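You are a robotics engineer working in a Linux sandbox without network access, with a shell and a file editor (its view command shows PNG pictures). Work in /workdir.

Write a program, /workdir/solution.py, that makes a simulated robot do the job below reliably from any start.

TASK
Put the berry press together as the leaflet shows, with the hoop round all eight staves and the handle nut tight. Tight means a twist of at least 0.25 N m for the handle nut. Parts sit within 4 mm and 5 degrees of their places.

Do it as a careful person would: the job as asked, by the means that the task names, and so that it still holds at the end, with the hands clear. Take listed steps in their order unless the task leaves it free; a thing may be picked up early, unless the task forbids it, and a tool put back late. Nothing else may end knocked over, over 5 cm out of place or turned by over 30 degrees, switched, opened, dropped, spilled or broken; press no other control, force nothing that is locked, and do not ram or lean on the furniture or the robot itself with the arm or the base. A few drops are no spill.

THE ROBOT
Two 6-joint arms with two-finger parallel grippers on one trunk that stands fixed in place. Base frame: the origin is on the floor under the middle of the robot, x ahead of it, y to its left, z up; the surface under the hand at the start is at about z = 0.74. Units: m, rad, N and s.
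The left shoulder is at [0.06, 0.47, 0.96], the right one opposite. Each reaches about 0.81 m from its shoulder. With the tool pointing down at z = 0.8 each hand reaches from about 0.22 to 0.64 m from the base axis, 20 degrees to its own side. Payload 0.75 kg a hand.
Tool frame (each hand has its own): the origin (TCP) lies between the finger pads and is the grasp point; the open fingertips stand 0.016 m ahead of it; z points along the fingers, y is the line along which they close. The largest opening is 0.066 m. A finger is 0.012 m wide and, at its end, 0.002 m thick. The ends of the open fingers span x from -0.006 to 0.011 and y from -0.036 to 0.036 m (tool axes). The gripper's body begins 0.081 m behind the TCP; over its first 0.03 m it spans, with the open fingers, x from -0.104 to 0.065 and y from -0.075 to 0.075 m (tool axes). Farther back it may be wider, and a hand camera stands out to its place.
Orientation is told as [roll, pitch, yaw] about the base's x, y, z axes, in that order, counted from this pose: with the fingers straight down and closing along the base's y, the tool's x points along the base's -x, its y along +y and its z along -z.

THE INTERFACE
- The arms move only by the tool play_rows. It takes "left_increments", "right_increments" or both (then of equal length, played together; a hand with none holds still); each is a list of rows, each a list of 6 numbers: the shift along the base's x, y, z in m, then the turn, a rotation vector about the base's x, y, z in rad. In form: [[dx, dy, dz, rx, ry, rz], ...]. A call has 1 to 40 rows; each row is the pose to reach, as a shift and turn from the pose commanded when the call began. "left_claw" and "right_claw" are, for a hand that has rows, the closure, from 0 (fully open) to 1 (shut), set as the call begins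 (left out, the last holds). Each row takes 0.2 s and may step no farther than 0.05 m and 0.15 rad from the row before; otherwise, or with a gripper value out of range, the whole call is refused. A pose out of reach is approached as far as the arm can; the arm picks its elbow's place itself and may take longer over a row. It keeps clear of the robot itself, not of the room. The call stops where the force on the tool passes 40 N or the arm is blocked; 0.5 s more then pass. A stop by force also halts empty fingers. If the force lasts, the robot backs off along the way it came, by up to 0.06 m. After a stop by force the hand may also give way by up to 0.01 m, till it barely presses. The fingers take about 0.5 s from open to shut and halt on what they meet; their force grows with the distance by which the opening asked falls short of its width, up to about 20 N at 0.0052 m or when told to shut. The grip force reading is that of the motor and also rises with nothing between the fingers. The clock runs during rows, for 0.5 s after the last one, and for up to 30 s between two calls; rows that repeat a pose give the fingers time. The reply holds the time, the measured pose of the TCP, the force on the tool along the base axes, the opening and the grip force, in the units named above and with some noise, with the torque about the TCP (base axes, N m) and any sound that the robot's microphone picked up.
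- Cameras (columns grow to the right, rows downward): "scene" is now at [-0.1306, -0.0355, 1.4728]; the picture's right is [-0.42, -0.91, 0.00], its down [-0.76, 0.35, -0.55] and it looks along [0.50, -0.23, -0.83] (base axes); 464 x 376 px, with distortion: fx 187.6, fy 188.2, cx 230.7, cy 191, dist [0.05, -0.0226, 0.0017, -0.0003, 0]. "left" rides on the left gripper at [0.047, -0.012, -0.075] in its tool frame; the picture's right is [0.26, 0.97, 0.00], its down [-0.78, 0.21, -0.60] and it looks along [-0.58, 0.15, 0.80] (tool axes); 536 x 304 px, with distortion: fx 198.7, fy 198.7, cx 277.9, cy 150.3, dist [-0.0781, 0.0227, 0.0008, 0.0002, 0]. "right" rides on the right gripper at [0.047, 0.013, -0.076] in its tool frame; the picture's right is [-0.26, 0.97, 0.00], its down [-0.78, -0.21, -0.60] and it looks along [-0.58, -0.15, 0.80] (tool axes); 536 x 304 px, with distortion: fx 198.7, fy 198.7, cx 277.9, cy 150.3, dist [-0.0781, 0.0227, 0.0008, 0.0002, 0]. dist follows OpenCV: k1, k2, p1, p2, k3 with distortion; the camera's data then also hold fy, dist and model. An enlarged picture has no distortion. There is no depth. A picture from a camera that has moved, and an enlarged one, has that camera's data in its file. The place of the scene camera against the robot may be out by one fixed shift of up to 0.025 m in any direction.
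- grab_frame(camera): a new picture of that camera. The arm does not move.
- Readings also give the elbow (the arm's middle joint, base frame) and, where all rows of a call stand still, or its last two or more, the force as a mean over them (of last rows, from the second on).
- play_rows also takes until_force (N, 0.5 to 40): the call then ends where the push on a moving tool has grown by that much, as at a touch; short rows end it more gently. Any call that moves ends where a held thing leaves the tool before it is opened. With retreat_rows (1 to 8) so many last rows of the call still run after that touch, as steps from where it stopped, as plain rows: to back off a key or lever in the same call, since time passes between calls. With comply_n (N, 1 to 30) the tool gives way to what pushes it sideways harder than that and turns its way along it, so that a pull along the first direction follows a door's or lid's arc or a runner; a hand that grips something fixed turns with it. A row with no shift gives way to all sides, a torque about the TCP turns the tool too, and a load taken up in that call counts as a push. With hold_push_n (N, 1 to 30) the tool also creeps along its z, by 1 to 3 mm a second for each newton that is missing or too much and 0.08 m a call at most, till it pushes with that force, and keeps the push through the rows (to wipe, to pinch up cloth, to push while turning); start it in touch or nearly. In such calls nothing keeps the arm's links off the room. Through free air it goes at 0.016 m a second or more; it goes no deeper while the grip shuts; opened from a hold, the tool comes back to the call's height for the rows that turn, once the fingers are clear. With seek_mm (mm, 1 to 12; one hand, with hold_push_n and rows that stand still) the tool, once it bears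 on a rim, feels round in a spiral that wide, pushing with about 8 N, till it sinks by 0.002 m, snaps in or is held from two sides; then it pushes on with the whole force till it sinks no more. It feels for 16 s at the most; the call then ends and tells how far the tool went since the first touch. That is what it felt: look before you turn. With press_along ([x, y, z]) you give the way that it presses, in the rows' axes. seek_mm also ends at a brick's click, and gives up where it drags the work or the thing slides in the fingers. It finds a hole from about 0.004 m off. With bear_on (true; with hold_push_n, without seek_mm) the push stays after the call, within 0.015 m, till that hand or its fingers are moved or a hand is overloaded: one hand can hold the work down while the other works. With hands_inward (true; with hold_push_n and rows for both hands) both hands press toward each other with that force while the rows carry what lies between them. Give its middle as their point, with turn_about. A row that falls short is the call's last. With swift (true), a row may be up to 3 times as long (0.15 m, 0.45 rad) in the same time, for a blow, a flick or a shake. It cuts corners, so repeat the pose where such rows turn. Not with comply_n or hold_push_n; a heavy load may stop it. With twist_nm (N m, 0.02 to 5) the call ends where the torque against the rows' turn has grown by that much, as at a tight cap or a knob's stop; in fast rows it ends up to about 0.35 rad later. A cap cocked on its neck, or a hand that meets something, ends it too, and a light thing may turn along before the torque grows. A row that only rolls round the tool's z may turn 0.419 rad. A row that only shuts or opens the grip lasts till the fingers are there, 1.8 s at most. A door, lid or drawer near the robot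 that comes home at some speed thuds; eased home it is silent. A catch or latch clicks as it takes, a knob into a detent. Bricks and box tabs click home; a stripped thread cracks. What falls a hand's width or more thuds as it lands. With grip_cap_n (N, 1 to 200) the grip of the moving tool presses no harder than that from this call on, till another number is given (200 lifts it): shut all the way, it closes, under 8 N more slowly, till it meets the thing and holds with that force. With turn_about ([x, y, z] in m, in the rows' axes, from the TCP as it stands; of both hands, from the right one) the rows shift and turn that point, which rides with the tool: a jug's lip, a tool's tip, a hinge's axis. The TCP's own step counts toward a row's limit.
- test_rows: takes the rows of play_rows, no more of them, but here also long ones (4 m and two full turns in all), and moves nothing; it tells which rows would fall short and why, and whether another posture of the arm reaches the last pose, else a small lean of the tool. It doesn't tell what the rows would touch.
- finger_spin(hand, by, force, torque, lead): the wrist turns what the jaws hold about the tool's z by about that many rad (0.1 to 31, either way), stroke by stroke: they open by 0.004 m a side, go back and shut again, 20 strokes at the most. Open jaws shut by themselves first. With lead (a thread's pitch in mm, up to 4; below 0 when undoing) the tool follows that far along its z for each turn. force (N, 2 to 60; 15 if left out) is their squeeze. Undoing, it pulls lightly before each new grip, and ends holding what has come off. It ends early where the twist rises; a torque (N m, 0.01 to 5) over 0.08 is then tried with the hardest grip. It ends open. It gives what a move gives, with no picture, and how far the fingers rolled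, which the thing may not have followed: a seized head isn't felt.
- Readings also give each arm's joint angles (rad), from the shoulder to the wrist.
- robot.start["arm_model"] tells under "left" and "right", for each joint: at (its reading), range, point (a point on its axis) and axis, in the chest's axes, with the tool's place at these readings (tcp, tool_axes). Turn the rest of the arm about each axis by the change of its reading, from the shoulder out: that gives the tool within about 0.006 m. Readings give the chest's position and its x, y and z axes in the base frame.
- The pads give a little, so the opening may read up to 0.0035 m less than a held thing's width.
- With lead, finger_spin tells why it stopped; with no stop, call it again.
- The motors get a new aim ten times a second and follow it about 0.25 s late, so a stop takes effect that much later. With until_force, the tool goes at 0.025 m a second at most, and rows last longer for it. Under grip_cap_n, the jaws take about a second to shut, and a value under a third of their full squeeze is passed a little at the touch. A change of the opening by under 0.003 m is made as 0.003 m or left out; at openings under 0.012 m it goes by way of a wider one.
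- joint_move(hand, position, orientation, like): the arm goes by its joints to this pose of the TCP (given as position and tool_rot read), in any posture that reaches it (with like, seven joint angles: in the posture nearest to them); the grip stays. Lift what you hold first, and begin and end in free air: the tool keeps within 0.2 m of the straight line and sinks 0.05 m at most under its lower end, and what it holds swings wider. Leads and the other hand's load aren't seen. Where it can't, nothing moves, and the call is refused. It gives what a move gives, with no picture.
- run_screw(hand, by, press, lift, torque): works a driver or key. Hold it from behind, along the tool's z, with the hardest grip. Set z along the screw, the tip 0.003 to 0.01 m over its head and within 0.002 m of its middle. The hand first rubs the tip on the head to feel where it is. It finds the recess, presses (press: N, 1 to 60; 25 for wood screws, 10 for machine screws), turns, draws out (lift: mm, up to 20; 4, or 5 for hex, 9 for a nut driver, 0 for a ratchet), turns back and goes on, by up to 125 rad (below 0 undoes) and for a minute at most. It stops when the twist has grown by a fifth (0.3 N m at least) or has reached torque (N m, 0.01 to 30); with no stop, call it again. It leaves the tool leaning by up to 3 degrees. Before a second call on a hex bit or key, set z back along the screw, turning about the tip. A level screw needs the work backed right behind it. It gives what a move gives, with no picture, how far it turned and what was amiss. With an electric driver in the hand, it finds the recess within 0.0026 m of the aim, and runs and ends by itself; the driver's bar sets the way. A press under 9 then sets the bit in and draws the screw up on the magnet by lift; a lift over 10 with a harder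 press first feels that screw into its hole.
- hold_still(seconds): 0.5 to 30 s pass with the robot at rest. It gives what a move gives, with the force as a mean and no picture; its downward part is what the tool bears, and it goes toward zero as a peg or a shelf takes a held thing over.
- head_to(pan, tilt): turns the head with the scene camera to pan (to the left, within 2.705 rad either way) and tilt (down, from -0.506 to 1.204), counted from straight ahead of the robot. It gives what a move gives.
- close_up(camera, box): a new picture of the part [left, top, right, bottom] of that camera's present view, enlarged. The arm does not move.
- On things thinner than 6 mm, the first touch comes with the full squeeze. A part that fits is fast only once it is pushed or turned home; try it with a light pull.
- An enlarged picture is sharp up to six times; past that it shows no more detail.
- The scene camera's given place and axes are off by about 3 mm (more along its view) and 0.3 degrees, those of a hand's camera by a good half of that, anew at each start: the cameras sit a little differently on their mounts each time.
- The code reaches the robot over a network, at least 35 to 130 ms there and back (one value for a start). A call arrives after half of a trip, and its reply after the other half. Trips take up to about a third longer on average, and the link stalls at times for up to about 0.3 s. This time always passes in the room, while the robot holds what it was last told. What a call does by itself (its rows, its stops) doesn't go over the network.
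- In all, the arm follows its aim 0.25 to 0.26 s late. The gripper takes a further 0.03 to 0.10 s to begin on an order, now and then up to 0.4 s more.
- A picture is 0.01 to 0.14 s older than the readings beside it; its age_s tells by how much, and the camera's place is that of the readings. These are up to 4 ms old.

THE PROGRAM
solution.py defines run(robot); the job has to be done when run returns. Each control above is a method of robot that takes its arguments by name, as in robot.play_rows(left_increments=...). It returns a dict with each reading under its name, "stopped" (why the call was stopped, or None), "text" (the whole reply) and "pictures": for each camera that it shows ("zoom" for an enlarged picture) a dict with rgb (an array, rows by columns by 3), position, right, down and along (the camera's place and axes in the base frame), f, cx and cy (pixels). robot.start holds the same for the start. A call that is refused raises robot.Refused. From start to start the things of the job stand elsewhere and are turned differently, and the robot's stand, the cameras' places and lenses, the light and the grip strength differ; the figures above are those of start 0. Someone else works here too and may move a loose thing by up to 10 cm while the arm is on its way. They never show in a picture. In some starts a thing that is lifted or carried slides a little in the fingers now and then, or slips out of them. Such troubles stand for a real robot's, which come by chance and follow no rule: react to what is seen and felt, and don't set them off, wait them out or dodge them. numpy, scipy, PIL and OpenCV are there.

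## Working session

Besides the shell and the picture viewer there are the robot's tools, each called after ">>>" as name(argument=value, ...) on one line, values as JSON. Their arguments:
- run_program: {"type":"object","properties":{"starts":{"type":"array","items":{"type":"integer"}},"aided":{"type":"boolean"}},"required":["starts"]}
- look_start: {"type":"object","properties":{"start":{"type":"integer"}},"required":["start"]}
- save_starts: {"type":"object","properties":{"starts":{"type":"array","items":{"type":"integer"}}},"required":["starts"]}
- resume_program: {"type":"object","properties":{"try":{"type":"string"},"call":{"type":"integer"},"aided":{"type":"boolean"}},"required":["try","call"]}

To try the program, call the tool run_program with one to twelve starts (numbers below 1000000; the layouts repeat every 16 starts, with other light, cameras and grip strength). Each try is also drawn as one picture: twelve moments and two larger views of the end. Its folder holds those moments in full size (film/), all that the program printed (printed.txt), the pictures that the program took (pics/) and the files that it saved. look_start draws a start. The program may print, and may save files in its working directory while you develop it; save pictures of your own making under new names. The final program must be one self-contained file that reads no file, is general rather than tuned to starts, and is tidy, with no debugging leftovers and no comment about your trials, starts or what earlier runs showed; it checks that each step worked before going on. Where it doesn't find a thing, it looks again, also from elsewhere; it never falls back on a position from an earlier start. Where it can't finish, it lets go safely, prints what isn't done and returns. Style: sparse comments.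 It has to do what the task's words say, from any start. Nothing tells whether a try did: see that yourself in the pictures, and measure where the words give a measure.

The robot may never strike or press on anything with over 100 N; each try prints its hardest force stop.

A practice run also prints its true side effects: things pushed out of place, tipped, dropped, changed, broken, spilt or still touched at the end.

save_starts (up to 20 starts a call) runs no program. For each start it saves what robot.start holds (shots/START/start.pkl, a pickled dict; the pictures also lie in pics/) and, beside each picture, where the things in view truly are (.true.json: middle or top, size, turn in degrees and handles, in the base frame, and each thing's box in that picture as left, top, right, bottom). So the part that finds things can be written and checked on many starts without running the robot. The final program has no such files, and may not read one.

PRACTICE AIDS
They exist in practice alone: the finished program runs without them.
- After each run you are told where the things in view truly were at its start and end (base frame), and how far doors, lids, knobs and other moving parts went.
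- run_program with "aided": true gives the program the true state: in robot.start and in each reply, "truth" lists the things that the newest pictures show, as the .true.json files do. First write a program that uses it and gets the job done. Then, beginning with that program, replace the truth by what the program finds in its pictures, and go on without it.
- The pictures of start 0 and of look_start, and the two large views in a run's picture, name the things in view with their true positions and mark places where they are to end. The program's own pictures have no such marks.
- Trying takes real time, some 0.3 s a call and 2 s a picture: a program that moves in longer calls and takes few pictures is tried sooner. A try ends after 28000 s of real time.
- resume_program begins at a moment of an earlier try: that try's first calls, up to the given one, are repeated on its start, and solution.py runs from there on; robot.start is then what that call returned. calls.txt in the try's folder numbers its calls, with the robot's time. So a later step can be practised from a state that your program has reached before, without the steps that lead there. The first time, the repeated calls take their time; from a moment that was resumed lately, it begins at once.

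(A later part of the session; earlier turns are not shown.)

View /workdir/pics/m.png

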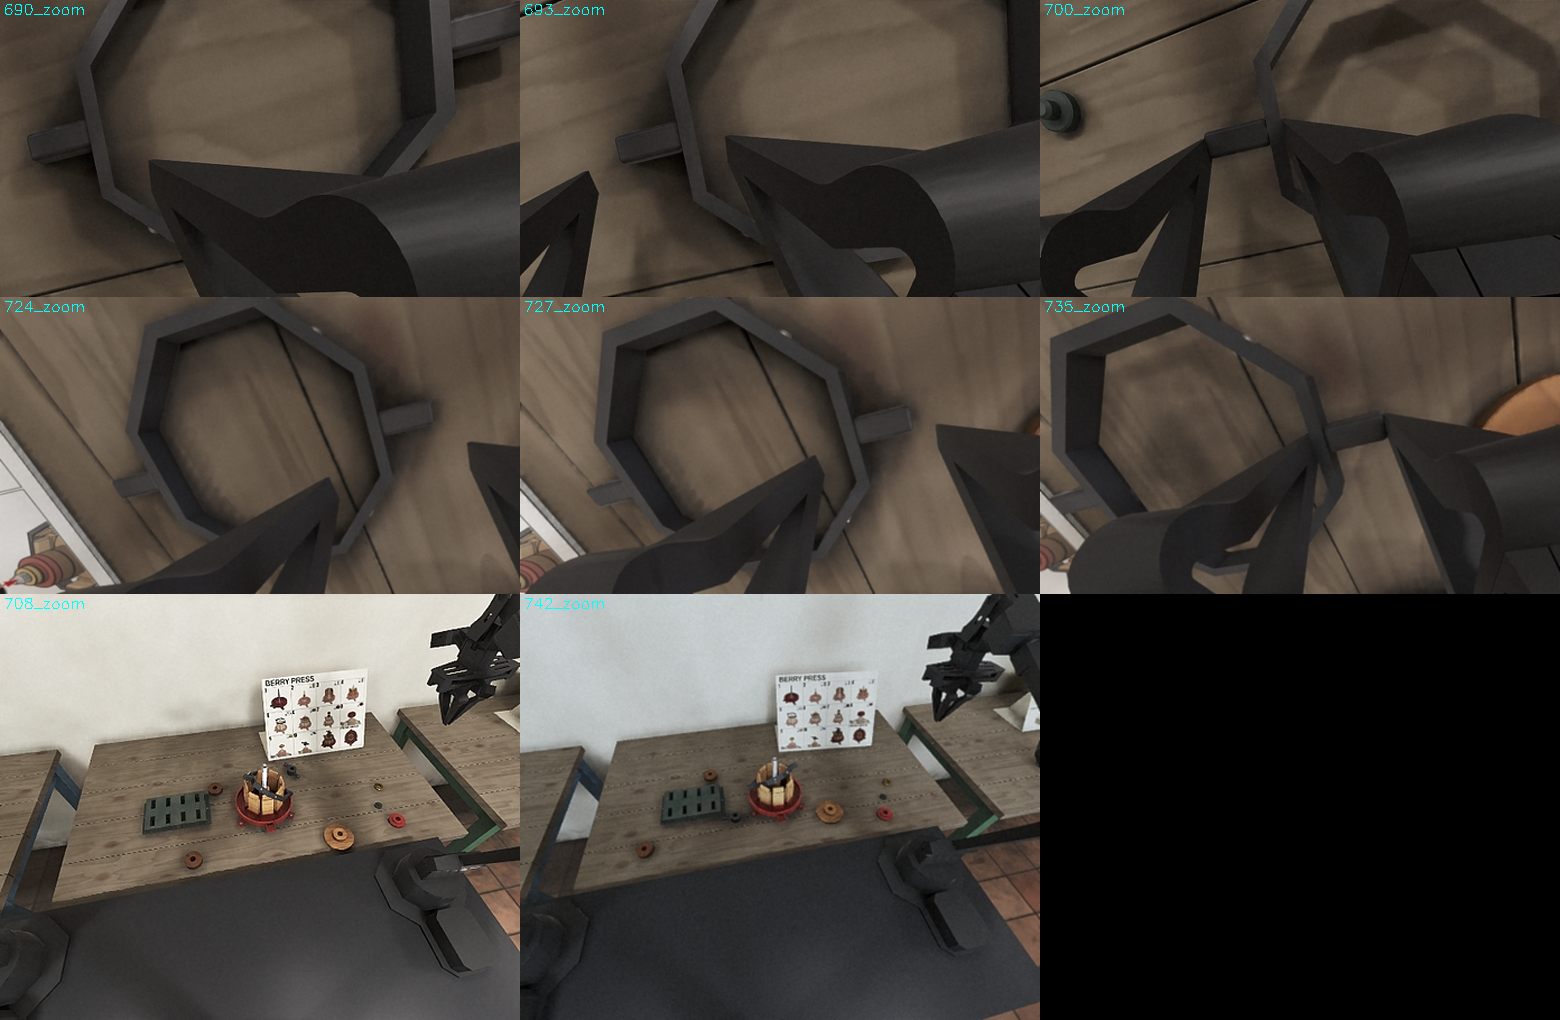

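```bash
cd /workdir; cat src/d_arm.py; cat src/a_geom.py
```

```text
# ---------------------------------------------------------------- the arms

LOW = np.array([-2.2, -1.7, 0.45, -2.9, 0.22, -3.0])
HIGH = np.array([2.2, 1.2, 2.7, 2.9, 2.13, 3.0])
EASE = np.array([0.3, 0.15, 0.6, 1.4, 0.3, 0.4])
PLAY = np.array([5.5, 10.5, 8, 3, 2, 5]) * 1e-3  # how far friction lets each joint trail its aim
DOWN = np.diag([-1.0, 1, -1])
TIP = np.array([3.5, 0, 16]) * MM
DECK_EDGE = np.array([0.174, 0, 0.834])
HAND_CORE = np.array([(0, 0, -190), (0, 0, -145), (0, 42, -95), (0, -42, -95), (28, 0, -90), (-75, 0, -120), (0, 28, -40), (0, -28, -40), (0, 0, 4)]) * MM

GRIPPER = Kind("gripper", Shape([box(29, 79, -115, -77), slab(25, 72, -33, 33, -109, -66), slab(-114, -25, -30, 30, -154, -92),
                                 box(39, 44, -239, -111)], step=0.1))
FOREARM = Kind("forearm", Shape([drum(40, -40, 320)], step=0.1))


def skin(shape, step):
    """Points spread over a shape's surface."""
    points = []
    for corners in shape.pieces:
        for triangle in corners[ConvexHull(corners).simplices]:
            n = int(2 * norm(triangle - np.roll(triangle, 1, 0)).max() / step) + 1
            points.append(np.array([(i, j, n - i - j) for i in range(n + 1) for j in range(n + 1 - i)]) @ triangle / n)
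    points = np.vstack([shape.corners] + points)
    return points[np.unique(np.rint(points / step), axis=0, return_index=True)[1]]


FINGER_SKIN, GRIPPER_SKIN, FOREARM_SKIN = (skin(k.shape, s * MM) for k, s in ((FINGERS[0], 5), (GRIPPER, 13), (FOREARM, 20)))


def hand_points(gap):
    finger = FINGER_SKIN + Y * gap / 2
    return np.vstack([finger, finger * [1, -1, 1], GRIPPER_SKIN])


class Arm:
    """An arm's geometry as its motors read it, and the errors of that reading."""

    def __init__(self, name):
        self.name = name
        self.shoulder = np.array([0.06, 0.47 if name == "left" else -0.47, 0.96])
        self.shift, self.bias = np.zeros(3), np.zeros(6)
        self.park = self.inverse(pose(self.shoulder * [0, 1.06, 0] + [0.29, 0, 1.15], DOWN))

    def links(self, q):
        forearm = pose(self.shoulder) @ spin(Z, q[..., 0]) @ spin(Y, q[..., 1]) @ pose([0.06, 0, 0.3]) @ spin(Y, q[..., 2])
        return forearm, forearm @ pose(Z * 0.3) @ spin(Z, q[..., 3]) @ spin(Y, q[..., 4]) @ spin(Z, q[..., 5]) @ pose(Z * 0.2)

    def forward(self, q):
        return self.links(q)[1]

    def inverse(self, T):
        x, y, z = np.moveaxis(T[..., :3, 3] - 0.2 * T[..., :3, 2] - self.shoulder, -1, 0)
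        pan, out, upper = np.arctan2(y, x), np.hypot(x, y), np.hypot(0.06, 0.3)
        reach = np.hypot(out, z)
        lean = np.arctan2(out, z) - np.arccos(((upper ** 2 + reach ** 2 - 0.09) / (2 * upper * reach)).clip(-1, 1))
        lift, fore = lean - np.arctan2(0.06, 0.3), np.arctan2(out - upper * np.sin(lean), z - upper * np.cos(lean))
        M = (spin(Y, -fore) @ spin(Z, -pan) @ T)[..., :3, :3]
        return np.stack([pan, lift, wrap(fore - lift), np.arctan2(M[..., 1, 2], M[..., 0, 2]), np.arccos(M[..., 2, 2].clip(-1, 1)),
                         np.arctan2(M[..., 2, 1], -M[..., 2, 0])], -1)

    def strain(self, q, leeway=0.0):
        """How awkward postures are; infinite out of reach or too near the robot's own deck."""
        out = 0.06 * np.cos(q[..., 1]) + 0.3 * (np.sin(q[..., 1]) + np.sin(q[..., 1] + q[..., 2]))
        room = np.concatenate([np.minimum(q - LOW, HIGH - q) / EASE, (out[..., None] - 0.16) / 0.08, np.ones_like(q[..., :1])], -1)
        able = (room > -leeway).all(-1)
        over = (apply(self.forward(q[able]), HAND_CORE) - DECK_EDGE)[..., ::2]
        room[able, -1:] = (norm(over.clip(0)).min(-1, keepdims=True) - 0.048) / 0.018
        return np.where((room > -leeway).all(-1), (1 - room).clip(0) ** 2 @ [3, 3, 7, 3, 4, 3, 3, 3], np.inf)

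    def tool_at(self, q):
        return pose(self.shift) @ self.forward(q + self.bias)

    def joints(self, T):
        return self.inverse(pose(-self.shift) @ T) - self.bias

    def body(self, q, carried):
        """Points on the forearm and the given ones, which ride on the tool."""
        forearm, tool = (pose(self.shift) @ T for T in self.links(q + self.bias))
        return np.concatenate([apply(forearm, FOREARM_SKIN), apply(tool, carried)], -2)


class Terrain:
    """The table as a height map, grown by a series of margins (mm)."""

    CORNER = np.array([0.05, -1.05, TABLE])
    MARGINS = np.array([0, 1, 2, 3, 5, 7, 10, 14, 20, 28])

    def __init__(self, things):
        height = np.full((900, 1800), -99, np.int16)
        pieces = [(apply(t.T, p) - self.CORNER) / MM for t in things for p in t.kind.shape.pieces]
        for piece in sorted(pieces, key=lambda p: p[:, 2].max()):
            cv2.fillConvexPoly(height, cv2.convexHull(np.rint(piece[:, 1::-1]).astype(np.int32)), round(piece[:, 2].max()))
        levels = []
        for margin in range(self.MARGINS[-1] + 1):
            if margin in self.MARGINS:
                levels.append(height)
            height = cv2.dilate(height, cv2.getStructuringElement(cv2.MORPH_RECT if margin % 2 else cv2.MORPH_CROSS, (3, 3)))
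        self.levels = np.stack(levels, -1)

    def clearance(self, points):
        """For each set of points, its distance (mm) from the things; none if it touches the table."""
        p = ((points - self.CORNER) / MM).reshape(-1, 3)
        i, j = np.rint(p[:, :2]).astype(int).clip(0, [899, 1799]).T
        near = p[:, 2] < self.levels[i, j, -1] + self.MARGINS[-1]
        clear = np.where(p[:, 2] < 1, 0.0, self.MARGINS[-1])
        above = p[near, 2:] - self.levels[i[near], j[near]]
        clear[near] = np.minimum(clear[near], np.maximum(above, np.r_[0, self.MARGINS[:-1]]).min(1))
        return clear.reshape(points.shape[:-1]).min(-1)


def route(arm, start, goal, carried, terrain):
    """Postures, one for each row, that lead over the things and slow down near them."""

    def detours(q, wide):
        """Postures near one end of the way, over it or also to its sides, each with its cost."""
        T = arm.tool_at(q)
        inward = unit((arm.shoulder - T[:3, 3]) * [1, 1, 0])
        shifts = [Z * up + inward * back for up in (0.03, 0.07, 0.11, 0.16) for back in (0, up / 2)]
        if wide:
            shifts += [Z * up + side * out for side in around(inward[None], 8) for up, out in ((0.01, 0.07), (0.05, 0.06), (0.05, 0.13), (0.11, 0.11))]
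        found = arm.joints(pose(np.vstack(shifts)) @ T)
        costs = arm.strain(found) + 40 * ramp(found[:, 2], 0.62, 0.45)
        return [(q, 0)] + [(p, cost) for p, cost in zip(found, costs) if np.isfinite(cost) and np.abs(p - q).max() < 1.2]

    def leg(a, b):
        key = a.tobytes() + b.tobytes()
        if key not in legs:
            qs = np.linspace(a, b, int(np.abs((b - a) * [0.6, 0.6, 0.5, 0.25, 0.25, 0.12]).sum() / 0.025) + 2)
            T, points = arm.tool_at(qs), arm.body(qs, carried)
            clear, low = terrain.clearance(points), points[..., 2].min(1) - TABLE
            clear = np.minimum(clear[1:], clear[:-1])
            step = offset(T[1:], T[:-1])
            rows = np.maximum(norm(step[:, :3]) / 0.04, norm(step[:, 3:]) / 0.125) * (1 + 3 * ramp(clear, 26, 4))
            risk = 12 * ramp(clear, 10, 0) ** 2 * rows + 500 * norm(step[:, :2]) * ramp(low[1:], 0.125, 0.07)
            blocked = (clear < 1) & (norm(T[1:, :3, 3] - first) > 0.04)
            legs[key] = qs[1:], rows, (rows + risk).sum() + (np.inf if blocked.any() else 0)
        return legs[key]

    legs, first, best, least = {}, arm.tool_at(start)[:3, 3], None, np.inf
    for wide in (False, True):
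        outs = [(a, cost + leg(start, a)[2]) for a, cost in detours(start, wide)]
        ins = [(b, cost + leg(b, goal)[2]) for b, cost in detours(goal, wide)]
        ends = sorted(((out + back, a, b) for a, out in outs for b, back in ins), key=lambda end: end[0])[:400]
        for middle, (cost, a, b) in itertools.product(([], [arm.park]), ends):
            stops = [a, *middle, b]
            if cost + np.abs(np.diff(stops, axis=0)).max(1).sum() * 7 < least:
                cost += sum(leg(p, q)[2] for p, q in itertools.pairwise(stops))
                if cost < least:
                    best, least = [start, *stops, goal], cost
        if least < 150:
            break
    if best is None:
        raise Trouble("no free way for the arm")
    parts = [leg(p, q) for p, q in itertools.pairwise(best)]
    qs, clock = np.vstack([start] + [p[0] for p in parts]), np.r_[0, np.cumsum(np.concatenate([p[1] for p in parts]))]
    ticks = np.linspace(0, clock[-1], int(clock[-1]) + 2)[1:]
    return np.array([np.interp(ticks, clock, joint) for joint in qs.T]).T
"""Assembles the berry press: looks, picks, carries and fits each part in the leaflet's order."""
import itertools

import cv2
import numpy as np
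from scipy import ndimage
from scipy.optimize import least_squares
from scipy.spatial import ConvexHull
from scipy.spatial.transform import Rotation

MM, DEG = 1e-3, np.pi / 180
TABLE = 0.74
X, Y, Z = np.eye(3)


class Trouble(Exception):
    """A step did not work as planned."""


# ---------------------------------------------------------------- poses

def norm(v):
    return np.linalg.norm(v, axis=-1)


def unit(v):
    return v / np.maximum(norm(v)[..., None], 1e-15)


def dot(a, b):
    return (a * b).sum(-1)


def wrap(a, period=2 * np.pi):
    return (a + period / 2) % period - period / 2


def skew(v):
    return np.cross(np.eye(3), v[..., None, :])


def rot(vector):
    K, angle = skew(unit(vector)), norm(vector)[..., None, None]
    return np.eye(3) + np.sin(angle) * K + (1 - np.cos(angle)) * (K @ K)


def rotvec(R):
    return Rotation.from_matrix(R[..., :3, :3].reshape(-1, 3, 3)).as_rotvec().reshape(R.shape[:-2] + (3,))


def pose(p=(0, 0, 0), R=None):
    p, R = np.asarray(p, float), np.eye(3) if R is None else R
    T = np.zeros(np.broadcast_shapes(p.shape[:-1], R.shape[:-2]) + (4, 4))
    T[..., :3, :3], T[..., :3, 3], T[..., 3, 3] = R, p, 1
    return T


def spin(axis, angle):
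    return pose(R=rot(np.multiply.outer(angle, axis)))


def inv(T):
    return np.linalg.inv(T)


def apply(T, points):
    return points @ np.swapaxes(T[..., :3, :3], -1, -2) + T[..., None, :3, 3]


def nudged(T, x):
    """T shifted by x[:3] and turned about its origin by x[3:], in the outer axes."""
    return pose(T[..., :3, 3] + x[..., :3], rot(x[..., 3:]) @ T[..., :3, :3])


def offset(T, ref):
    """The inverse of nudged."""
    return np.concatenate([T[..., :3, 3] - ref[..., :3, 3], rotvec(T @ inv(ref))], -1)


def raised(T, height):
    return pose(Z * height) @ T


def heading(T):
    return np.arctan2(T[..., 1, 0], T[..., 0, 0])


# ---------------------------------------------------------------- shapes (sizes in mm)

def slab(x0, x1, y0, y1, z0, z1):
    return np.array(list(itertools.product((x0, x1), (y0, y1), (z0, z1))), float)


def box(x, y, z0, z1):
    return slab(-x, x, -y, y, z0, z1)


def circle(r, z, n=None):
    n = n or 8 * int(2.5 + r / 12)
    a = (np.arange(n) + 0.5) * 2 * np.pi / n
    return np.c_[r * np.cos(a), r * np.sin(a), np.full(n, z)]


def drum(r, z0, z1):
    return np.r_[circle(r, z0), circle(r, z1)]


def ball(r, centre):
    return np.vstack([circle(r * np.cos(a), r * np.sin(a), 16) for a in np.linspace(-1.4, 1.4, 9)]) + centre


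def around(points, n):
    return [apply(spin(Z, k * 2 * np.pi / n), points) for k in range(n)]


class Shape:
    """A union of convex pieces, with points sampled along its edges and bores."""

    def __init__(self, pieces, bores=(), step=3 * MM):
        self.pieces = [p * MM for p in pieces]
        self.planes, rows = [], []
        for corners in self.pieces:
            hull = ConvexHull(corners)
            faces = hull.equations
            self.planes.append(np.unique(faces.round(7), axis=0))
            for i, k in np.argwhere(hull.neighbors > np.arange(len(faces))[:, None]):
                n1, n2 = faces[i, :3], faces[hull.neighbors[i, k], :3]
                if n1 @ n2 < 0.9999:
                    a, b = corners[np.delete(hull.simplices[i], k)]
                    n = max(1, round(norm(b - a) / step))
                    rows += [np.r_[a + (b - a) * (m + 0.5) / n, unit(b - a), n1, n2] for m in range(n)]
        for r, z, side in bores:
            for p in circle(r * MM, z * MM, max(20, int(6.3 * r * MM / step))):
                inward = -unit(p * [1, 1, 0])
                rows.append(np.r_[p, np.cross(Z, inward), side * Z, unit(inward - 3 * side * Z)])
        rows = np.array(rows)
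        rows = rows[self.distance(rows[:, :3]) > -0.2 * MM]
        self.points, self.tangents, self.n1, self.n2 = np.split(rows, 4, axis=1)
        corners = np.vstack(self.pieces)
        self.corners = corners[ConvexHull(corners).vertices]
        self.centre = (corners.min(0) + corners.max(0)) / 2
        self.radius = norm(corners - self.centre).max()

    def distance(self, points):
        """Signed distance, a little short near corners."""
        return np.min([(points @ f[:, :3].T + f[:, 3]).max(-1) for f in self.planes], axis=0)

    def hides(self, eye, points, grow=0.0):
        """Which of the lines from the eye to the points pass through the shape."""
        hit = np.zeros(len(points), bool)
        for f in self.planes:
            a, b = f[:, :3] @ eye + f[:, 3] - grow, (points - eye) @ f[:, :3].T
            t = -a / np.where(np.abs(b) < 1e-12, 1e-12, b)
            hit |= np.where(b < 0, t, 0).max(1).clip(0) < np.where(b >= 0, t, 1).min(1).clip(None, 1)
        return hit

    def edges(self, eye):
        """Visible edge points, their outward directions, and which lie on the outline or border a face."""
        ray = unit(eye - self.points)
        d1, d2 = dot(self.n1, ray), dot(self.n2, ray)
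        smooth = dot(self.n1, self.n2) > 0.9
        keep = np.where(smooth, d1 * d2 < 0, np.maximum(d1, d2) > 0.03)
        keep[keep] = ~self.hides(eye, self.points[keep], -0.15 * MM)
        points, ray, n1, n2 = self.points[keep], ray[keep], self.n1[keep], self.n2[keep]
        first = (d1[keep] > 0) & ((d2[keep] <= 0) | (n1[:, 2] >= n2[:, 2]))
        face, other = np.where(first[:, None], n1, n2), np.where(first[:, None], n2, n1)
        out = unit(np.cross(self.tangents[keep], ray))
        out *= np.sign(dot(out, other - face * dot(face, other)[:, None]) + 1e-9)[:, None]
        mean = n1 + n2
        out = np.where(smooth[keep, None], unit(mean - ray * dot(mean, ray)[:, None]), out)
        outline = ~self.hides(eye, points + out * 1.5 * MM - ray * 0.3)
        return points, out, outline, face


def stave_shape():
    return Shape([box(6, 18.5, 0, 80), np.r_[box(3, 16.5, 79, 96), box(1.2, 16.5, 100, 100)]])


def turned_shape(r, height, hub=None, plate=None):
    pieces = [drum(r, 0, plate), drum(hub, plate - 1, height)] if hub else [drum(r, 0, height)]
    return Shape(pieces, [(8.4, height, 1), (8.4, 0, -1)], step=(2 + r / 40) * MM)


def hoop_shape():
    side = np.array([(r, s * r * np.tan(np.pi / 8), z) for r in (62, 68) for s in (-1, 1) for z in (0, 16)])
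    return Shape(around(side, 8) + around(slab(67, 95.5, -6, 6, 1, 15), 2), step=5 * MM)


def nut_shape():
    bar = drum(5, -39.2, 39.2)[:, [2, 0, 1]] + Z * 14.3
    return Shape([drum(17.4, 0, 24), bar, *around(ball(7.9, (39.2, 0, 14.3)), 2)], [(8.4, 24, 1), (8.4, 0, -1)], step=2.5 * MM)


def base_shape():
    return Shape([drum(97.5, 32.2, 50.3), slab(-116.7, -90, -15.2, 15.2, 27.3, 37.3)]
                 + around(slab(47, 69, -22.3, 22.3, 48, 56), 8) + around(slab(60, 112, -14, 14, 0, 3.5), 3),
                 [(91.3, 50.3, 1)], step=6 * MM)


def finger_shape(side):
    wrist = slab(-22.5, 22, 6, 25.5, -42.5, -42.5)
    heel = np.r_[slab(-22.5, 27.8, 6, 26.6, -45.8, -57.8)]
    pieces = [np.r_[slab(-2, 9, 0, 2.1, 16, 16), wrist], np.r_[wrist, heel], slab(-22, 21, 6, 26.6, -57.8, -81)]
    return Shape([p * [1, side, 1] for p in pieces], step=6 * MM)


class Kind:
    """A sort of thing: its shape, colour, and the ways it can rest on the table (turn, period of yaw)."""

    def __init__(self, name, shape, colour=None, count=0, rests=()):
        self.name, self.shape, self.colour, self.count = name, shape, colour, count
        self.rests = []
        for turn, period in rests:
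            R = rot(turn)
            low = (shape.corners @ R.T)[:, 2].min()
            self.rests.append((pose(-(R @ shape.centre) * [1, 1, 0] - Z * low, R), period))


class Thing:
    def __init__(self, kind, T, rest=0, score=0.0):
        self.kind, self.T, self.rest = kind, T, rest
        self.score, self.shown, self.rise = score, 1.0, 0.0

    @property
    def centre(self):
        return self.T[:3, :3] @ self.kind.shape.centre + self.T[:3, 3]

    def distance(self, points):
        return self.kind.shape.distance(apply(inv(self.T), points))


UP, ON_SIDE, OVER = 0 * X, Y * np.pi / 2, X * np.pi
STAVE = Kind("stave", stave_shape(), "wood", 8, [(UP, np.pi), (ON_SIDE, 2 * np.pi), (X * np.pi / 2, 2 * np.pi)])
SLEEVE = Kind("sleeve", turned_shape(17, 70), "wood", 1, [(UP, 0), (ON_SIDE, np.pi)])
DISC = Kind("pressing disc", turned_shape(48, 28, 22, 11.5), "wood", 1, [(UP, 0), (OVER, 0)])
SPACER = Kind("spacer", turned_shape(27, 18), "walnut", 2, [(UP, 0)])
HEAD = Kind("thrust head", turned_shape(28, 16, 18, 8.5), "red", 1, [(UP, 0), (OVER, 0)])
RING = Kind("brass ring", turned_shape(16, 8), "brass", 1, [(UP, 0)])
HOOP = Kind("hoop", hoop_shape(), "iron", 1, [(UP, np.pi)])
NUT = Kind("handle nut", nut_shape(), "iron", 1, [(UP, np.pi)])
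PARTS = (STAVE, SLEEVE, DISC, SPACER, HEAD, RING, HOOP, NUT)
RACK = Kind("rack", Shape([box(63, 99.3, 0, 28.7), box(66, 113.4, 0, 4.4)], step=8 * MM), "green", 1, [(UP, np.pi)])
PEG = Kind("peg", Shape([drum(13.5, 0, 5.5), drum(6, 4, 12.5)]), "green", 1, [(UP, 0)])
BASE = Kind("base", base_shape(), "red")
SCREW = Kind("screw", Shape([np.r_[drum(8, 50, 202), circle(5, 210, 16)]], step=6 * MM))
FINGERS = [Kind("finger", finger_shape(side), "iron") for side in (1, -1)]
```

```bash
cd /workdir; cat dev/build.sh dev/m13.py; cat dev/zdev.py | head -120; grep -l . runs/04[46]_*/printed.txt | head -1 | xargs grep -n -i "hoop" | cut -c1-220 | head -30
```

```text
#!/bin/bash
# build.sh [main.py [checkpoint.pkl]] : dev build of solution.py; no arguments = clean build
cd /workdir
if [ $# -eq 0 ]; then cat src/[a-z]_*.py > solution.py; exit; fi
cat src/[a-z]_*.py dev/zdev.py > solution.py
if [ -n "$2" ]; then python3 -c "import sys,zlib,base64;print('STATE=%r'%base64.b64encode(zlib.compress(open('$2','rb').read())))" >> solution.py; else echo "STATE=None" >> solution.py; fi
cat dev/$1 >> solution.py
python3 -m py_compile solution.py
HELD = np.array([[0.008841, 0.970599, 0.240541, 0.0008], [0.998985, 0.002052, -0.044997, -0.079193], [-0.044168, 0.240695, -0.969595, 0.029338], [0.0, 0.0, 0.0, 1.0]])
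def hoop_truth(job):
    job.head.look(corners_of(job.press), job.limbs)
    h = [t for t in TRUTH[0] if "hoop" in t["name"]][0]
    return (np.array(h["centre"]) - [.495, -.150, .864]) / MM, h["yaw"], h["tilt"]
@guarded
def run(robot):
    r = robot.hold_still(seconds=.5)
    job = restore(robot, STATE)
    for h in job.hands: h.read(r)
    hand = job.hands[1]; job.loose = [t for t in job.loose if t.kind is not HOOP]
    H0 = pose(HELD[:3, 3], Rotation.from_matrix(HELD[:3, :3]).as_matrix())
    hand.held, hand.grasp = Thing(HOOP, H0.copy()), GRASPS[HOOP][0]
    site = next(s for k, s in leaflet_steps(job.press[0].T) if k is HOOP)[0]
    hand.slide(raised(hand.tool, site.entry - 0.006))
    t = job.put_on_hoop(hand, site)
    print(hoop_truth(job))


# ================================================================ DEV LAYER
import pickle, time, traceback, base64, zlib, io
np.set_printoptions(precision=1, suppress=True, linewidth=200)
LOG = open("log.txt", "w", buffering=1)
CAP = [4200]; NCALL = [0]; CLOCK = [0.0]; T0 = time.time(); VIEWS = []; LOADS = []; TRUTH = [None]
def say(*a): print("%6.1f #%d" % (CLOCK[0], NCALL[0]), *a, file=LOG)
class Tap:
    def __init__(s, robot): s._r = robot; s.start = robot.start; s.Refused = robot.Refused; TRUTH[0] = robot.start.get("truth")
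    def __getattr__(s, name):
        f = getattr(s._r, name)
        def call(**k):
            NCALL[0] += 1
            if time.time() - T0 > CAP[0]: raise KeyboardInterrupt("dev cap")
            r = f(**k); CLOCK[0] = r.get("clock", CLOCK[0])
            if r.get("truth"): TRUTH[0] = r["truth"]
            extra = [l for l in r.get("text", "").split("\n") if l and not l.startswith(("left_", "right_", "chest", "head", "clock", "left joints", "right joints", "stops so far")) and "changed by as much" not in l]
            if name not in ("close_up", "grab_frame") and extra: say("   !", name, " / ".join(extra)[:260])
            return r
        return call
def draw(view, things, k=1):
    im = cv2.resize(np.clip(view.rgb - 6, 0, 255).astype(np.uint8)[..., ::-1], None, fx=k, fy=k, interpolation=cv2.INTER_CUBIC)
    for t in things:
        P, o, ol, _ = t.kind.shape.edges(apply(inv(t.T), view.eye)[0]); P = apply(t.T, P)
        v = view.unhidden(P, [x for x in things if x is not t] + view.blockers)
        for u, l in zip((view.project(P[v]) + .5) * k - .5, ol[v]): cv2.circle(im, tuple(int(a) for a in np.round(u * 16)), 12, (0, 255, 0) if l else (255, 120, 0), -1, shift=4)
    return im
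def shot(tag, view, things):
    im = draw(view, things); cv2.putText(im, "%d %s" % (NCALL[0], tag), (4, 14), 0, .5, (0, 255, 255), 1)
    cv2.imwrite("v%04d_%s.jpg" % (NCALL[0], tag.split()[0]), im, [1, 88])
def wrap_method(cls, name):
    def deco(g):
        f = getattr(cls, name); setattr(cls, name, lambda *a, **k: g(f, *a, **k))
    return deco
def tilt(T): return np.degrees(np.arccos(min(1, -T[2, 2])))
TWISTING = [False]; LASTVIEW = [None]; LASTFIT = [None]
@wrap_method(Hand, "look")
def _(f, s, *a, **k):
    T = s.tool; v = LASTVIEW[0] = f(s, *a, **k)
    if norm(offset(s.tool, T)[:3]) > 1 * MM: say("     creep", offset(s.tool, T)[:3] / MM)
    VIEWS.append(dict(call=NCALL[0], hand=s.name, T=v.T, f=v.f, centre=v.centre, tool=s.tool, gap=s.gap, tint=s.tint, held=s.held and (s.held.kind.name, s.held.T), things=[(t.kind.name, t.T, t.rest) for t in JOB[0].things if t.kind.name != "leaflet"]))
    return v
@wrap_method(Fit, "__init__")
def _(f, s, *a, **k): f(s, *a, **k); LASTFIT[0] = s
@wrap_method(Hand, "play")
def _(f, s, path, opening=None, **k):
    r = f(s, path, opening, **k); e = offset(s.tool @ pose(TIP), s.tool_at(path[-1]) @ pose(TIP))
    say("     play", s.name[0], len(path), " ".join(n[0] + ("" if v is True else str(v)) for n, v in k.items()), "err", e[:3] / MM, e[3:] / DEG, "q %.2f %.2f" % (s.q[2], s.q[4]), "F", np.array(s.reply[s.name + "_contact_force"]), "M %.2f" % s.reply[s.name + "_torque"][2] if TWISTING[0] else "", "gap %.1f" % (s.gap / MM), "STOP" if r else "")
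    return r
@wrap_method(Calibration, "add")
def _(f, s, hand, view, fit, base):
    x = offset(fit.motion @ base, s.surveyed); f(s, hand, view, fit, base)
    say("  cal", hand.name, "sup %.2f" % fit.support, x[:3] / MM, x[3:] / DEG, "bias", hand.bias / DEG, "shift", hand.shift / MM, "mount", offset(hand.mount, hand.given_mount)[:3] / MM)
@wrap_method(Job, "refit")
def _(f, s, view, thing, reaches):
    T = thing.T; r = f(s, view, thing, reaches); x = offset(r.T, T)
    if r.shown > .05: say("  refit", thing.kind.name, thing.centre / MM, "score %.2f shown %.2f" % (r.score, r.shown), x[:2] / MM, "rise %.1f yaw %.1f" % (r.rise / MM, x[5] / DEG))
    if thing is TARGET[0]: shot("refit %.2f" % r.score, view, [Thing(r.kind, raised(r.T, r.rise))])
    return r
@wrap_method(Job, "see_load")
def _(f, s, hand, *views):
    T = hand.held.T; sup = f(s, hand, *views)
    x = offset(hand.held.T, T); shot("load %.2f" % sup, LASTVIEW[0], [hand.load])
    for v in views: shot("loadscene", v, [hand.load])
    LOADS.append(dict(call=NCALL[0], hand=VIEWS[-1], before=T, after=hand.held.T, sup=sup, truth=TRUTH[0], shift=SHIFT[0], scene=[dict(T=v.T, f=v.f, centre=v.centre, tint=s.head.tint, blockers=[(t.kind.name, t.T) for t in v.blockers]) for v in views]))
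    say("  load sup %.2f seen %d" % (sup, LASTFIT[0].seen), x[:3] / MM, x[3:] / DEG, truth_of(hand.load)); return sup
@wrap_method(Job, "sight_press")
def _(f, s, view, others=()):
    M = f(s, view, others); fit = LASTFIT[0]; say("  press%s sup %.2f seen %d" % ("" if view is LASTVIEW[0] else "(scene)", fit.support, fit.seen), fit.x[:3] / MM, fit.x[3:] / DEG)
    shot("press %.2f" % fit.support, view, [Thing(t.kind, M @ t.T) for t in s.press + s.placed] + list(others)); LASTSCENE[0] = view; return M
@wrap_method(Hand, "lower")
def _(f, hand, aim, *a, **k):
    r = f(hand, aim, *a, **k); say("  lower", hand.miss(aim, hand.held.T[:3, 3]) / MM); return r
LASTSCENE = [None]
def true_of(name): return [(t["centre"], t.get("yaw"), t.get("tilt")) for t in TRUTH[0] or [] if name in t["name"]]
@wrap_method(Job, "find_nut")
def _(f, s):
    T, gap = f(s); say("NUT", true_of("nut"))
    say("  gap %.2f yaw %.0f" % (gap / MM, heading(T) / DEG)); shot("nut", LASTSCENE[0], s.placed[-1:]); return T, gap
@wrap_method(Job, "crank")
def _(f, s, nut, angle): say("CRANK %.0f" % (angle / DEG)); return f(s, nut, angle)
@wrap_method(Job, "twist")
def _(f, s, nut): say("TWIST"); TWISTING[0] = True; r = f(s, nut); say("  tight", r); return r
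@wrap_method(Trouble, "__init__")
def _(f, s, *a): f(s, *a); say("TROUBLE", *a)
@wrap_method(Job, "advance")
def _(f, s):
    n = len(s.placed); checkpoint("advance"); f(s)
    if len(s.placed) > n and TRUTH[0]: say("  placed", s.placed[-1].kind.name, truth_of(s.placed[-1]))
    if len(s.placed) > n and s.placed[-1].kind is HOOP:
        s.park(*s.hands); v = s.scene_of_press(); s.sits(v, s.placed[-1]); say("HOOP", truth_of(s.placed[-1]), true_of("hoop"), [t[2] for t in true_of("stave")])
@wrap_method(Job, "free_hands")
def _(f, s): say("FREE", [(h.held and h.held.kind.name, round(h.gap / MM, 1)) for h in s.hands]); f(s)
@wrap_method(Job, "search")
def _(f, s):
    m = [k.name for k in PARTS if sum(t.kind is k for t in s.things) < k.count]
    if m: say("SEARCH", m)
    f(s)
@wrap_method(Hand, "feel")
def _(f, s, T, point, *a, **k):
    r = f(s, T, point, *a, **k); say("  feel left %.1f" % (r / MM), s.miss(T, point) / MM); return r
@wrap_method(Job, "sits")
def _(f, s, view, thing):
    r = f(s, view, thing); fit = LASTFIT[0]; say("  SITS%s" % ("" if view is LASTVIEW[0] else "(scene)"), thing.kind.name, r, "sup %.2f seen %d" % (fit.support, fit.seen), fit.x[:3] / MM, fit.x[3:] / DEG); return r
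def logged(f, *a, **k):
    try: return f(*a, **k)
    except Trouble: raise
    except Exception: say("BUG", traceback.format_exc()); raise
for _n in ("advance", "survey", "free_hands", "get_bearings"): wrap_method(Job, _n)(logged)
TARGET = [None]; JOB = [None]; SHIFT = [None]
def truth_of(thing):
    if not TRUTH[0]: return ""
    c = [np.array(t["centre"]) for t in TRUTH[0] if "centre" in t]
    if SHIFT[0] is None: SHIFT[0] = np.median([min((t.centre - x for t in JOB[0].loose), key=norm) for x in c], 0)
    return "truth %s" % (min((thing.centre - SHIFT[0] - x for x in c), key=norm) / MM)
LASTCOST = [-1]
@wrap_method(Job, "best_move")
def _(f, s, *a):
    cost, m = f(s, *a)
```

```bash
cd /workdir; grep -h -i -E "setback|trouble|left the|slipped" runs/03[5-9]_*/printed.txt runs/04*/printed.txt runs/05*/printed.txt | cut -c1-200 | sed 's/^[0-9. ]*//' | sort | uniq -c | sort -rn | head -30; sed -n 286,332p src/g_job.py; cat src/c_find.py | sed -n 1,110p
```

```text
      5 Not done: 1 x hoop not fitted; 1 x pressing disc not fitted; 1 x spacer not fitted; 1 x spacer not fitted; 1 x thrust head not fitted; 1 x brass ring not fitted; 1 x handle nut not fitted; the handle 
      2 Not done: 1 x stave not fitted; 1 x hoop not fitted; 1 x pressing disc not fitted; 1 x spacer not fitted; 1 x spacer not fitted; 1 x thrust head not fitted; 1 x brass ring not fitted; 1 x handle nut n
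      1 the thrust head slipped out of the fingers
      1 Not done: 1 x sleeve not fitted; 4 x stave not fitted; 4 x stave not fitted; 1 x hoop not fitted; 1 x pressing disc not fitted; 1 x spacer not fitted; 1 x spacer not fitted; 1 x thrust head not fitted
      1 Not done: 1 x handle nut not fitted; the handle nut is not tight. Last setback: no handle nut is within reach.
      1 EXC Trouble('no stave is within reach')
        raise Trouble(f"the {hand.held.kind.name} keeps turning in the fingers")

    def put_down(self, hand, site):
        aim = self.carry(hand, site)[1] @ inv(hand.held.T)
        hand.slide(raised(aim, 0.011))
        hand.servo(raised(aim, 0.009), hand.foot, (2, 2, 2))
        if site.lands is not None:
            hand.servo(aim, hand.foot, (2, 2, 2))
        elif hand.lower(aim, 0.007, 5) > 7 * MM:
            raise Trouble("something is in the way on the table")
        self.leave(hand, site)

    def leave(self, hand, site):
        thing = hand.let_go(hand.grasp.wide())
        self.loose.append(laid(thing.kind, thing.T if site.lands is None else site.lands, site.rest))

    def insert(self, hand, site):
        """Tries the load at the mouth of its seat, a little to one side each time it is held up, then lowers it home.

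        A stave goes to the outer wall of its pocket, which leaves the hoop more of its shoulder to rest on."""
        kind = hand.held.kind
        outward = site.T[:3, 0] * 1.8 * MM * (kind is STAVE)
        for aside in SEARCH.get(kind, ROUND_SEARCH):
            seat, seen = self.carry(hand, site)
            aim = seen @ pose(np.r_[aside, 0] * MM) @ inv(hand.held.T)
            hand.slide(raised(aim, site.mouth + 0.005))
            hand.servo(raised(aim, site.mouth + 0.003), hand.foot, (0.7, 0.7, 1.8))
            entered = kind is NUT or hand.feel(raised(aim, site.mouth - 0.012), hand.foot, 6, 0.012, 1) < 4 * MM
            if entered and self.lower_home(hand, pose(outward) @ seen, site.mouth):
                hand.let_go()
                return Thing(kind, pose(outward / 3) @ seat)
            hand.slide(raised(aim, site.entry))
        raise Trouble(f"the {kind.name} does not go in")

    def lower_home(self, hand, seat, mouth):
        """Tells whether to let go: the load is home, or it binds both ways and will slide home once it is free."""
        aim, settles = seat @ inv(hand.held.T), SETTLES.get(hand.held.kind, 14) * MM
        for _ in range(3):
            if hand.lower(aim, 0.004, 7) < settles:
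                self.see_load(hand)
                if (hand.load.T - seat)[2, 3] < settles + 3 * MM:
                    break
            if hand.feel(raised(aim, mouth), hand.foot, 12) < 10 * MM:
                return False
        return True

    def put_on_hoop(self, hand, site):


ZONE = np.array([[0.18, -0.98], [0.84, 0.6]])
ON_TABLE = prior([8, 8, 1.5], [0.3, 0.3, 15])


def in_zone(points):
    return ((points[..., :2] > ZONE[0]) & (points[..., :2] < ZONE[1])).all(-1)


def mosaic(pictures):
    """Joins enlarged pictures from one place into a single one: rgb, focal length, centre."""
    f = max(p["f"] for p in pictures)
    frames = np.array([(np.array([[0, 0], p["rgb"].shape[1::-1]]) - [p["cx"], p["cy"]]) * f / p["f"] for p in pictures])
    centre = -frames[:, 0].min(0)
    rgb = np.zeros((*(frames[:, 1].max(0) + centre).astype(int)[::-1], 3), np.uint8)
    for p, frame in zip(pictures, frames):
        move = np.c_[np.eye(2) * f / p["f"], frame[0] + centre]
        tile = cv2.warpAffine(np.ascontiguousarray(p["rgb"]), move, rgb.shape[1::-1], flags=cv2.INTER_CUBIC)
        shown = cv2.erode(tile.max(2), np.ones((7, 7))) > 0
        both = shown & (rgb[..., 1] > 30)
        gain = np.median(rgb[both, 1] / (tile[both, 1] + 0.1)) if both.any() else 1
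        rgb[shown] = (tile[shown] * gain).clip(0, 255)
    return rgb, f, centre


def blobs(view, found, least, height=0.02):
    """Pixel lists of the patches that are at least so large (m2), largest first."""
    n, labels, stats, middles = cv2.connectedComponentsWithStats(found.astype(np.uint8))
    spots = view.on_plane(middles, TABLE + height)
    area = stats[:, 4] / view.scale(spots) ** 2
    order = [k for k in np.argsort(-area) if k and area[k] > least and in_zone(spots[k])]
    return [cv2.findNonZero((labels == k).astype(np.uint8)).reshape(-1, 2) for k in order]


def laid(kind, T, rest):
    """The thing resting on the table that comes nearest to a pose."""
    R = T[:3, :3] @ kind.rests[rest][0][:3, :3].T
    middle = apply(T, kind.shape.centre)[0]
    return Thing(kind, pose(np.r_[middle[:2], TABLE], rot(Z * np.arctan2(R[1, 0] - R[0, 1], R[0, 0] + R[1, 1]))) @ kind.rests[rest][0], rest)


def settle(view, thing, others, reaches=(3, 2, 1.3, 0.8), belief=ON_TABLE):
    """Refits a thing that rests on the table and scores how well the picture bears it out."""
    fit = Fit([view], [thing], belief, reaches, others=others)
    T = fit.motion @ thing.T
    new = Thing(thing.kind, T, thing.rest)
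    points, out, outline, _ = thing.kind.shape.edges(apply(inv(T), view.eye)[0])
    inside = apply(T, (points - out * 2.2 * MM)[outline])
    shown = view.unhidden(apply(T, points[outline]), others + view.blockers)
    if shown.sum() >= 8:
        new.score = fit.support * view.at(view.colour(thing.kind.colour), view.project(inside[shown])).mean() ** 0.5
    new.shown = shown.mean()
    flat = laid(thing.kind, T, thing.rest)
    new.T, new.rise = flat.T, (new.centre - flat.centre)[2]
    return new


def guesses(view, kind, pixels, unknown):
    """Resting poses of a kind that would cover a patch of its colour."""
    colour = view.colour(kind.colour)
    inner, outer = np.where(unknown, 0.6, colour), np.where(unknown, 0.3, colour)
    hull = np.zeros(colour.shape, np.uint8)
    cv2.fillConvexPoly(hull, cv2.convexHull(pixels), 1)
    cell = 3 * MM if kind.shape.radius < 0.1 else 5 * MM
    pixels = cv2.findNonZero(hull).reshape(-1, 2)
    pixels = pixels[::max(1, len(pixels) // 20000)]
    for index, (rest, period) in enumerate(kind.rests):
        spots = view.on_plane(pixels, TABLE + apply(rest, kind.shape.centre)[0, 2])[:, :2]
        spots = np.unique(np.rint(spots[in_zone(spots)] / cell) @ [1, 1j])
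        if not 0 < len(spots) < 20000:
            continue
        spots = np.c_[spots.real * cell, spots.imag * cell, np.full(len(spots), TABLE)]
        middle, ranked = spots.mean(0), []
        for yaw in np.arange(0, period or 0.1, (7.5 if kind.shape.radius > 0.08 else 15) * DEG):
            T = spin(Z, yaw) @ rest
            points, out, outline, _ = kind.shape.edges(apply(inv(T), view.eye - middle)[0])
            pick = np.flatnonzero(outline)[::max(1, outline.sum() // 36)]
            points, out = apply(T, points[pick]), out[pick] @ T[:3, :3].T

            def cover(image, where, depth, stride=1):
                return view.at(image, view.project(where[:, None] + (points - out * depth * MM)[::stride]), 0.45).mean(1)

            near = spots[np.argsort(-cover(inner, spots, 3, 4) + 0.4 * cover(outer, spots, -4, 4))[:40]]
            score = (cover(inner, near, 1.5) + cover(inner, near, 4.5)) / 2 - 0.5 * cover(outer, near, -2.5)
            ranked.append(Thing(kind, pose(near[score.argmax()]) @ T, index, score.max()))
        ranked.sort(key=lambda t: -t.score)
        chosen = []
        for t in ranked:
            if len(chosen) < 3 and t.score > max(0.45, ranked[0].score - 0.12):
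                if all(norm(offset(t.T, c.T) * [1, 1, 1, 0.03, 0.03, 0.03]) > 0.013 for c in chosen):
                    chosen.append(t)
        yield from chosen


def overlap(a, b):
    if norm(a.centre - b.centre) > a.kind.shape.radius + b.kind.shape.radius:
        return False
    depth = -min(b.distance(apply(a.T, a.kind.shape.points)).min(), a.distance(apply(b.T, b.kind.shape.points)).min())
    return depth > (12 if RACK in (a.kind, b.kind) else 4) * MM


def discover(view, kinds, known):
    """Explains the coloured patches that the known things leave over; doubtful ones anew, once what hides them is found."""
    found = []
    for name in ("wood", "walnut", "red", "brass", "green", "iron", "wood", "walnut"):
        found, spent = [t for t in found if t.kind.colour != name or t.score > 0.8], np.zeros(view.size[::-1], bool)
        solid = cv2.morphologyEx((view.colour(name) > 0.5).astype(np.uint8), cv2.MORPH_OPEN, np.ones((3, 3))) > 0
        for _ in range(24 * any(k.colour == name for k in kinds)):
            others = known + found
```

```bash
cd /workdir; ls runs/*/log.txt | wc -l; for f in runs/03[5-9]_*/log.txt runs/04[0-9]_*/log.txt; do awk -v f=$f '/MOVE|PICK|pick/{m=$0} /left the|has left|leaves/{print f, substr(m,1,90), "||", substr($0,1,170)}' $f; done | cut -c1-330 | head -30; echo; grep -n -E "^ *[0-9.]+ #[0-9]+ [A-Z]" runs/046_start108/log.txt | cut -c1-160 | sed -n 20,34p
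```

```text
104
runs/035_start38/log.txt  ||    0.0 #0 TROUBLE the right arm was stopped on its way: stopped in row 12 (right hand): the held thing left the tool; the commanded pose is now the measured one
runs/035_start38/log.txt 1187.9 #967 PICK thrust head right at [ 296.7 -426.2  748. ] rest 1 w 56 tilt 45 skew 0 co || 1211.3 #982    ! play_rows stopped in row 4 (right hand): the held thing left the tool; the commanded pose is now the measured one
runs/036_start70/log.txt  139.3 #79 PICK sleeve left at [590.8 168.3 775. ] rest 0 w 34 tilt 66 skew 0 cost 4.9 to  ||  229.0 #156    ! play_rows stopped in row 7 (left hand): the held thing left the tool; the commanded pose is now the measured one
runs/036_start70/log.txt  139.3 #79 PICK sleeve left at [590.8 168.3 775. ] rest 0 w 34 tilt 66 skew 0 cost 4.9 to  ||  229.0 #156 TROUBLE the left arm was stopped on its way: stopped in row 7 (left hand): the held thing left the tool; the commanded pose is now the measured one
runs/036_start71/log.txt  879.5 #718 PICK thrust head right at [ 366.7 -543.7  748. ] rest 0 w 36 tilt 9 skew 0 cos ||  909.9 #738    ! play_rows stopped in row 16 (right hand): the held thing left the tool; the commanded pose is now the measured one
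runs/036_start71/log.txt  879.5 #718 PICK thrust head right at [ 366.7 -543.7  748. ] rest 0 w 36 tilt 9 skew 0 cos ||  909.9 #738 TROUBLE the right arm was stopped on its way: stopped in row 16 (right hand): the held thing left the tool; the commanded pose is now the measured one
runs/036_start73/log.txt 1023.7 #790 PICK thrust head right at [ 343.4 -451.4  748. ] rest 0 w 36 tilt 14 skew 0 co || 1048.1 #809    ! play_rows stopped in row 4 (right hand): the held thing left the tool; the commanded pose is now the measured one
runs/036_start73/log.txt 1023.7 #790 PICK thrust head right at [ 343.4 -451.4  748. ] rest 0 w 36 tilt 14 skew 0 co || 1048.1 #809 TROUBLE the right arm was stopped on its way: stopped in row 4 (right hand): the held thing left the tool; the commanded pose is now the measured one
runs/037_start73/log.txt 1024.9 #790 PICK thrust head right at [ 343.4 -451.4  748. ] rest 0 w 36 tilt 14 skew 0 co || 1048.1 #807    ! play_rows stopped in row 4 (right hand): the held thing left the tool; the commanded pose is now the measured one
runs/037_start73/log.txt 1024.9 #790 PICK thrust head right at [ 343.4 -451.4  748. ] rest 0 w 36 tilt 14 skew 0 co || 1048.1 #807 TROUBLE the right arm was stopped on its way: stopped in row 4 (right hand): the held thing left the tool; the commanded pose is now the measured one
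runs/039_start80/log.txt  875.1 #639 PICK hoop right at [ 473.4 -497.1  748. ] rest 0 w 34 tilt 28 skew 0 cost 0.5  ||  906.1 #661    ! play_rows stopped in row 5 (right hand): the held thing left the tool; the commanded pose is now the measured one
runs/039_start80/log.txt  875.1 #639 PICK hoop right at [ 473.4 -497.1  748. ] rest 0 w 34 tilt 28 skew 0 cost 0.5  ||  906.1 #661 TROUBLE the right arm was stopped on its way: stopped in row 5 (right hand): the held thing left the tool; the commanded pose is now the measured one
runs/039_start80/log.txt 1066.9 #804 PICK spacer right at [ 340.5 -140.7  749. ] rest 0 w 54 tilt 0 skew 0 cost 1.2 || 1088.6 #822    ! play_rows heard: thud / stopped in row 7 (right hand): the held thing left the tool; the commanded pose is now the measured one
runs/039_start80/log.txt 1066.9 #804 PICK spacer right at [ 340.5 -140.7  749. ] rest 0 w 54 tilt 0 skew 0 cost 1.2 || 1088.6 #822 TROUBLE the right arm was stopped on its way: stopped in row 7 (right hand): the held thing left the tool; the commanded pose is now the measured one
runs/039_start86/log.txt  768.4 #613 PICK hoop right at [ 547.6 -396.   748. ] rest 0 w 34 tilt 14 skew 0 cost 0.3  ||  783.9 #627    ! play_rows stopped in row 4 (right hand): the held thing left the tool; the commanded pose is now the measured one
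runs/044_start98/log.txt  733.2 #563 PICK hoop right at [ 559.1 -457.9  748. ] rest 0 w 34 tilt 14 skew 0 cost 2.0  ||  768.7 #581    ! play_rows heard: thud / stopped in row 16 (right hand): the held thing left the tool; the commanded pose is now the measured one
runs/044_start98/log.txt  733.2 #563 PICK hoop right at [ 559.1 -457.9  748. ] rest 0 w 34 tilt 14 skew 0 cost 2.0  ||  768.7 #581 TROUBLE the right arm was stopped on its way: stopped in row 16 (right hand): the held thing left the tool; the commanded pose is now the measured one
runs/046_start117/log.txt  803.2 #676 PICK spacer right at [260.8  -1.4 749. ] rest 0 w 54 tilt 9 skew 0 cost 1.4 to ||  826.4 #693    ! play_rows stopped in row 4 (right hand): the held thing left the tool; the commanded pose is now the measured one
runs/046_start117/log.txt  885.0 #755 PICK thrust head right at [ 437.8 -640.   748. ] rest 0 w 56 tilt 9 skew 0 cos ||  904.1 #771    ! play_rows stopped in row 4 (right hand): the held thing left the tool; the commanded pose is now the measured one
runs/046_start118/log.txt 1062.8 #835 PICK pressing disc right at [ 340.1 -350.3  754. ] rest 0 w 44 tilt 24 skew 0  || 1080.9 #848    ! play_rows stopped in row 4 (right hand): the held thing left the tool; the commanded pose is now the measured one

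841:1058.9 #858 PICK handle nut right at [358.8 -80.9 752. ] rest 0 w 34 tilt 14 skew 0 cost 0.3 to [ 508.7 -160.7  946. ] None real 1945
878:1103.2 #897 NUT []
880:1103.2 #897 CRANK 2037
899:1165.4 #915 NUT []
901:1165.4 #915 TWIST
925:1196.0 #938 FREE [(None, 21.8), (None, 41.9)]
947:1201.8 #943 END real 2200
```

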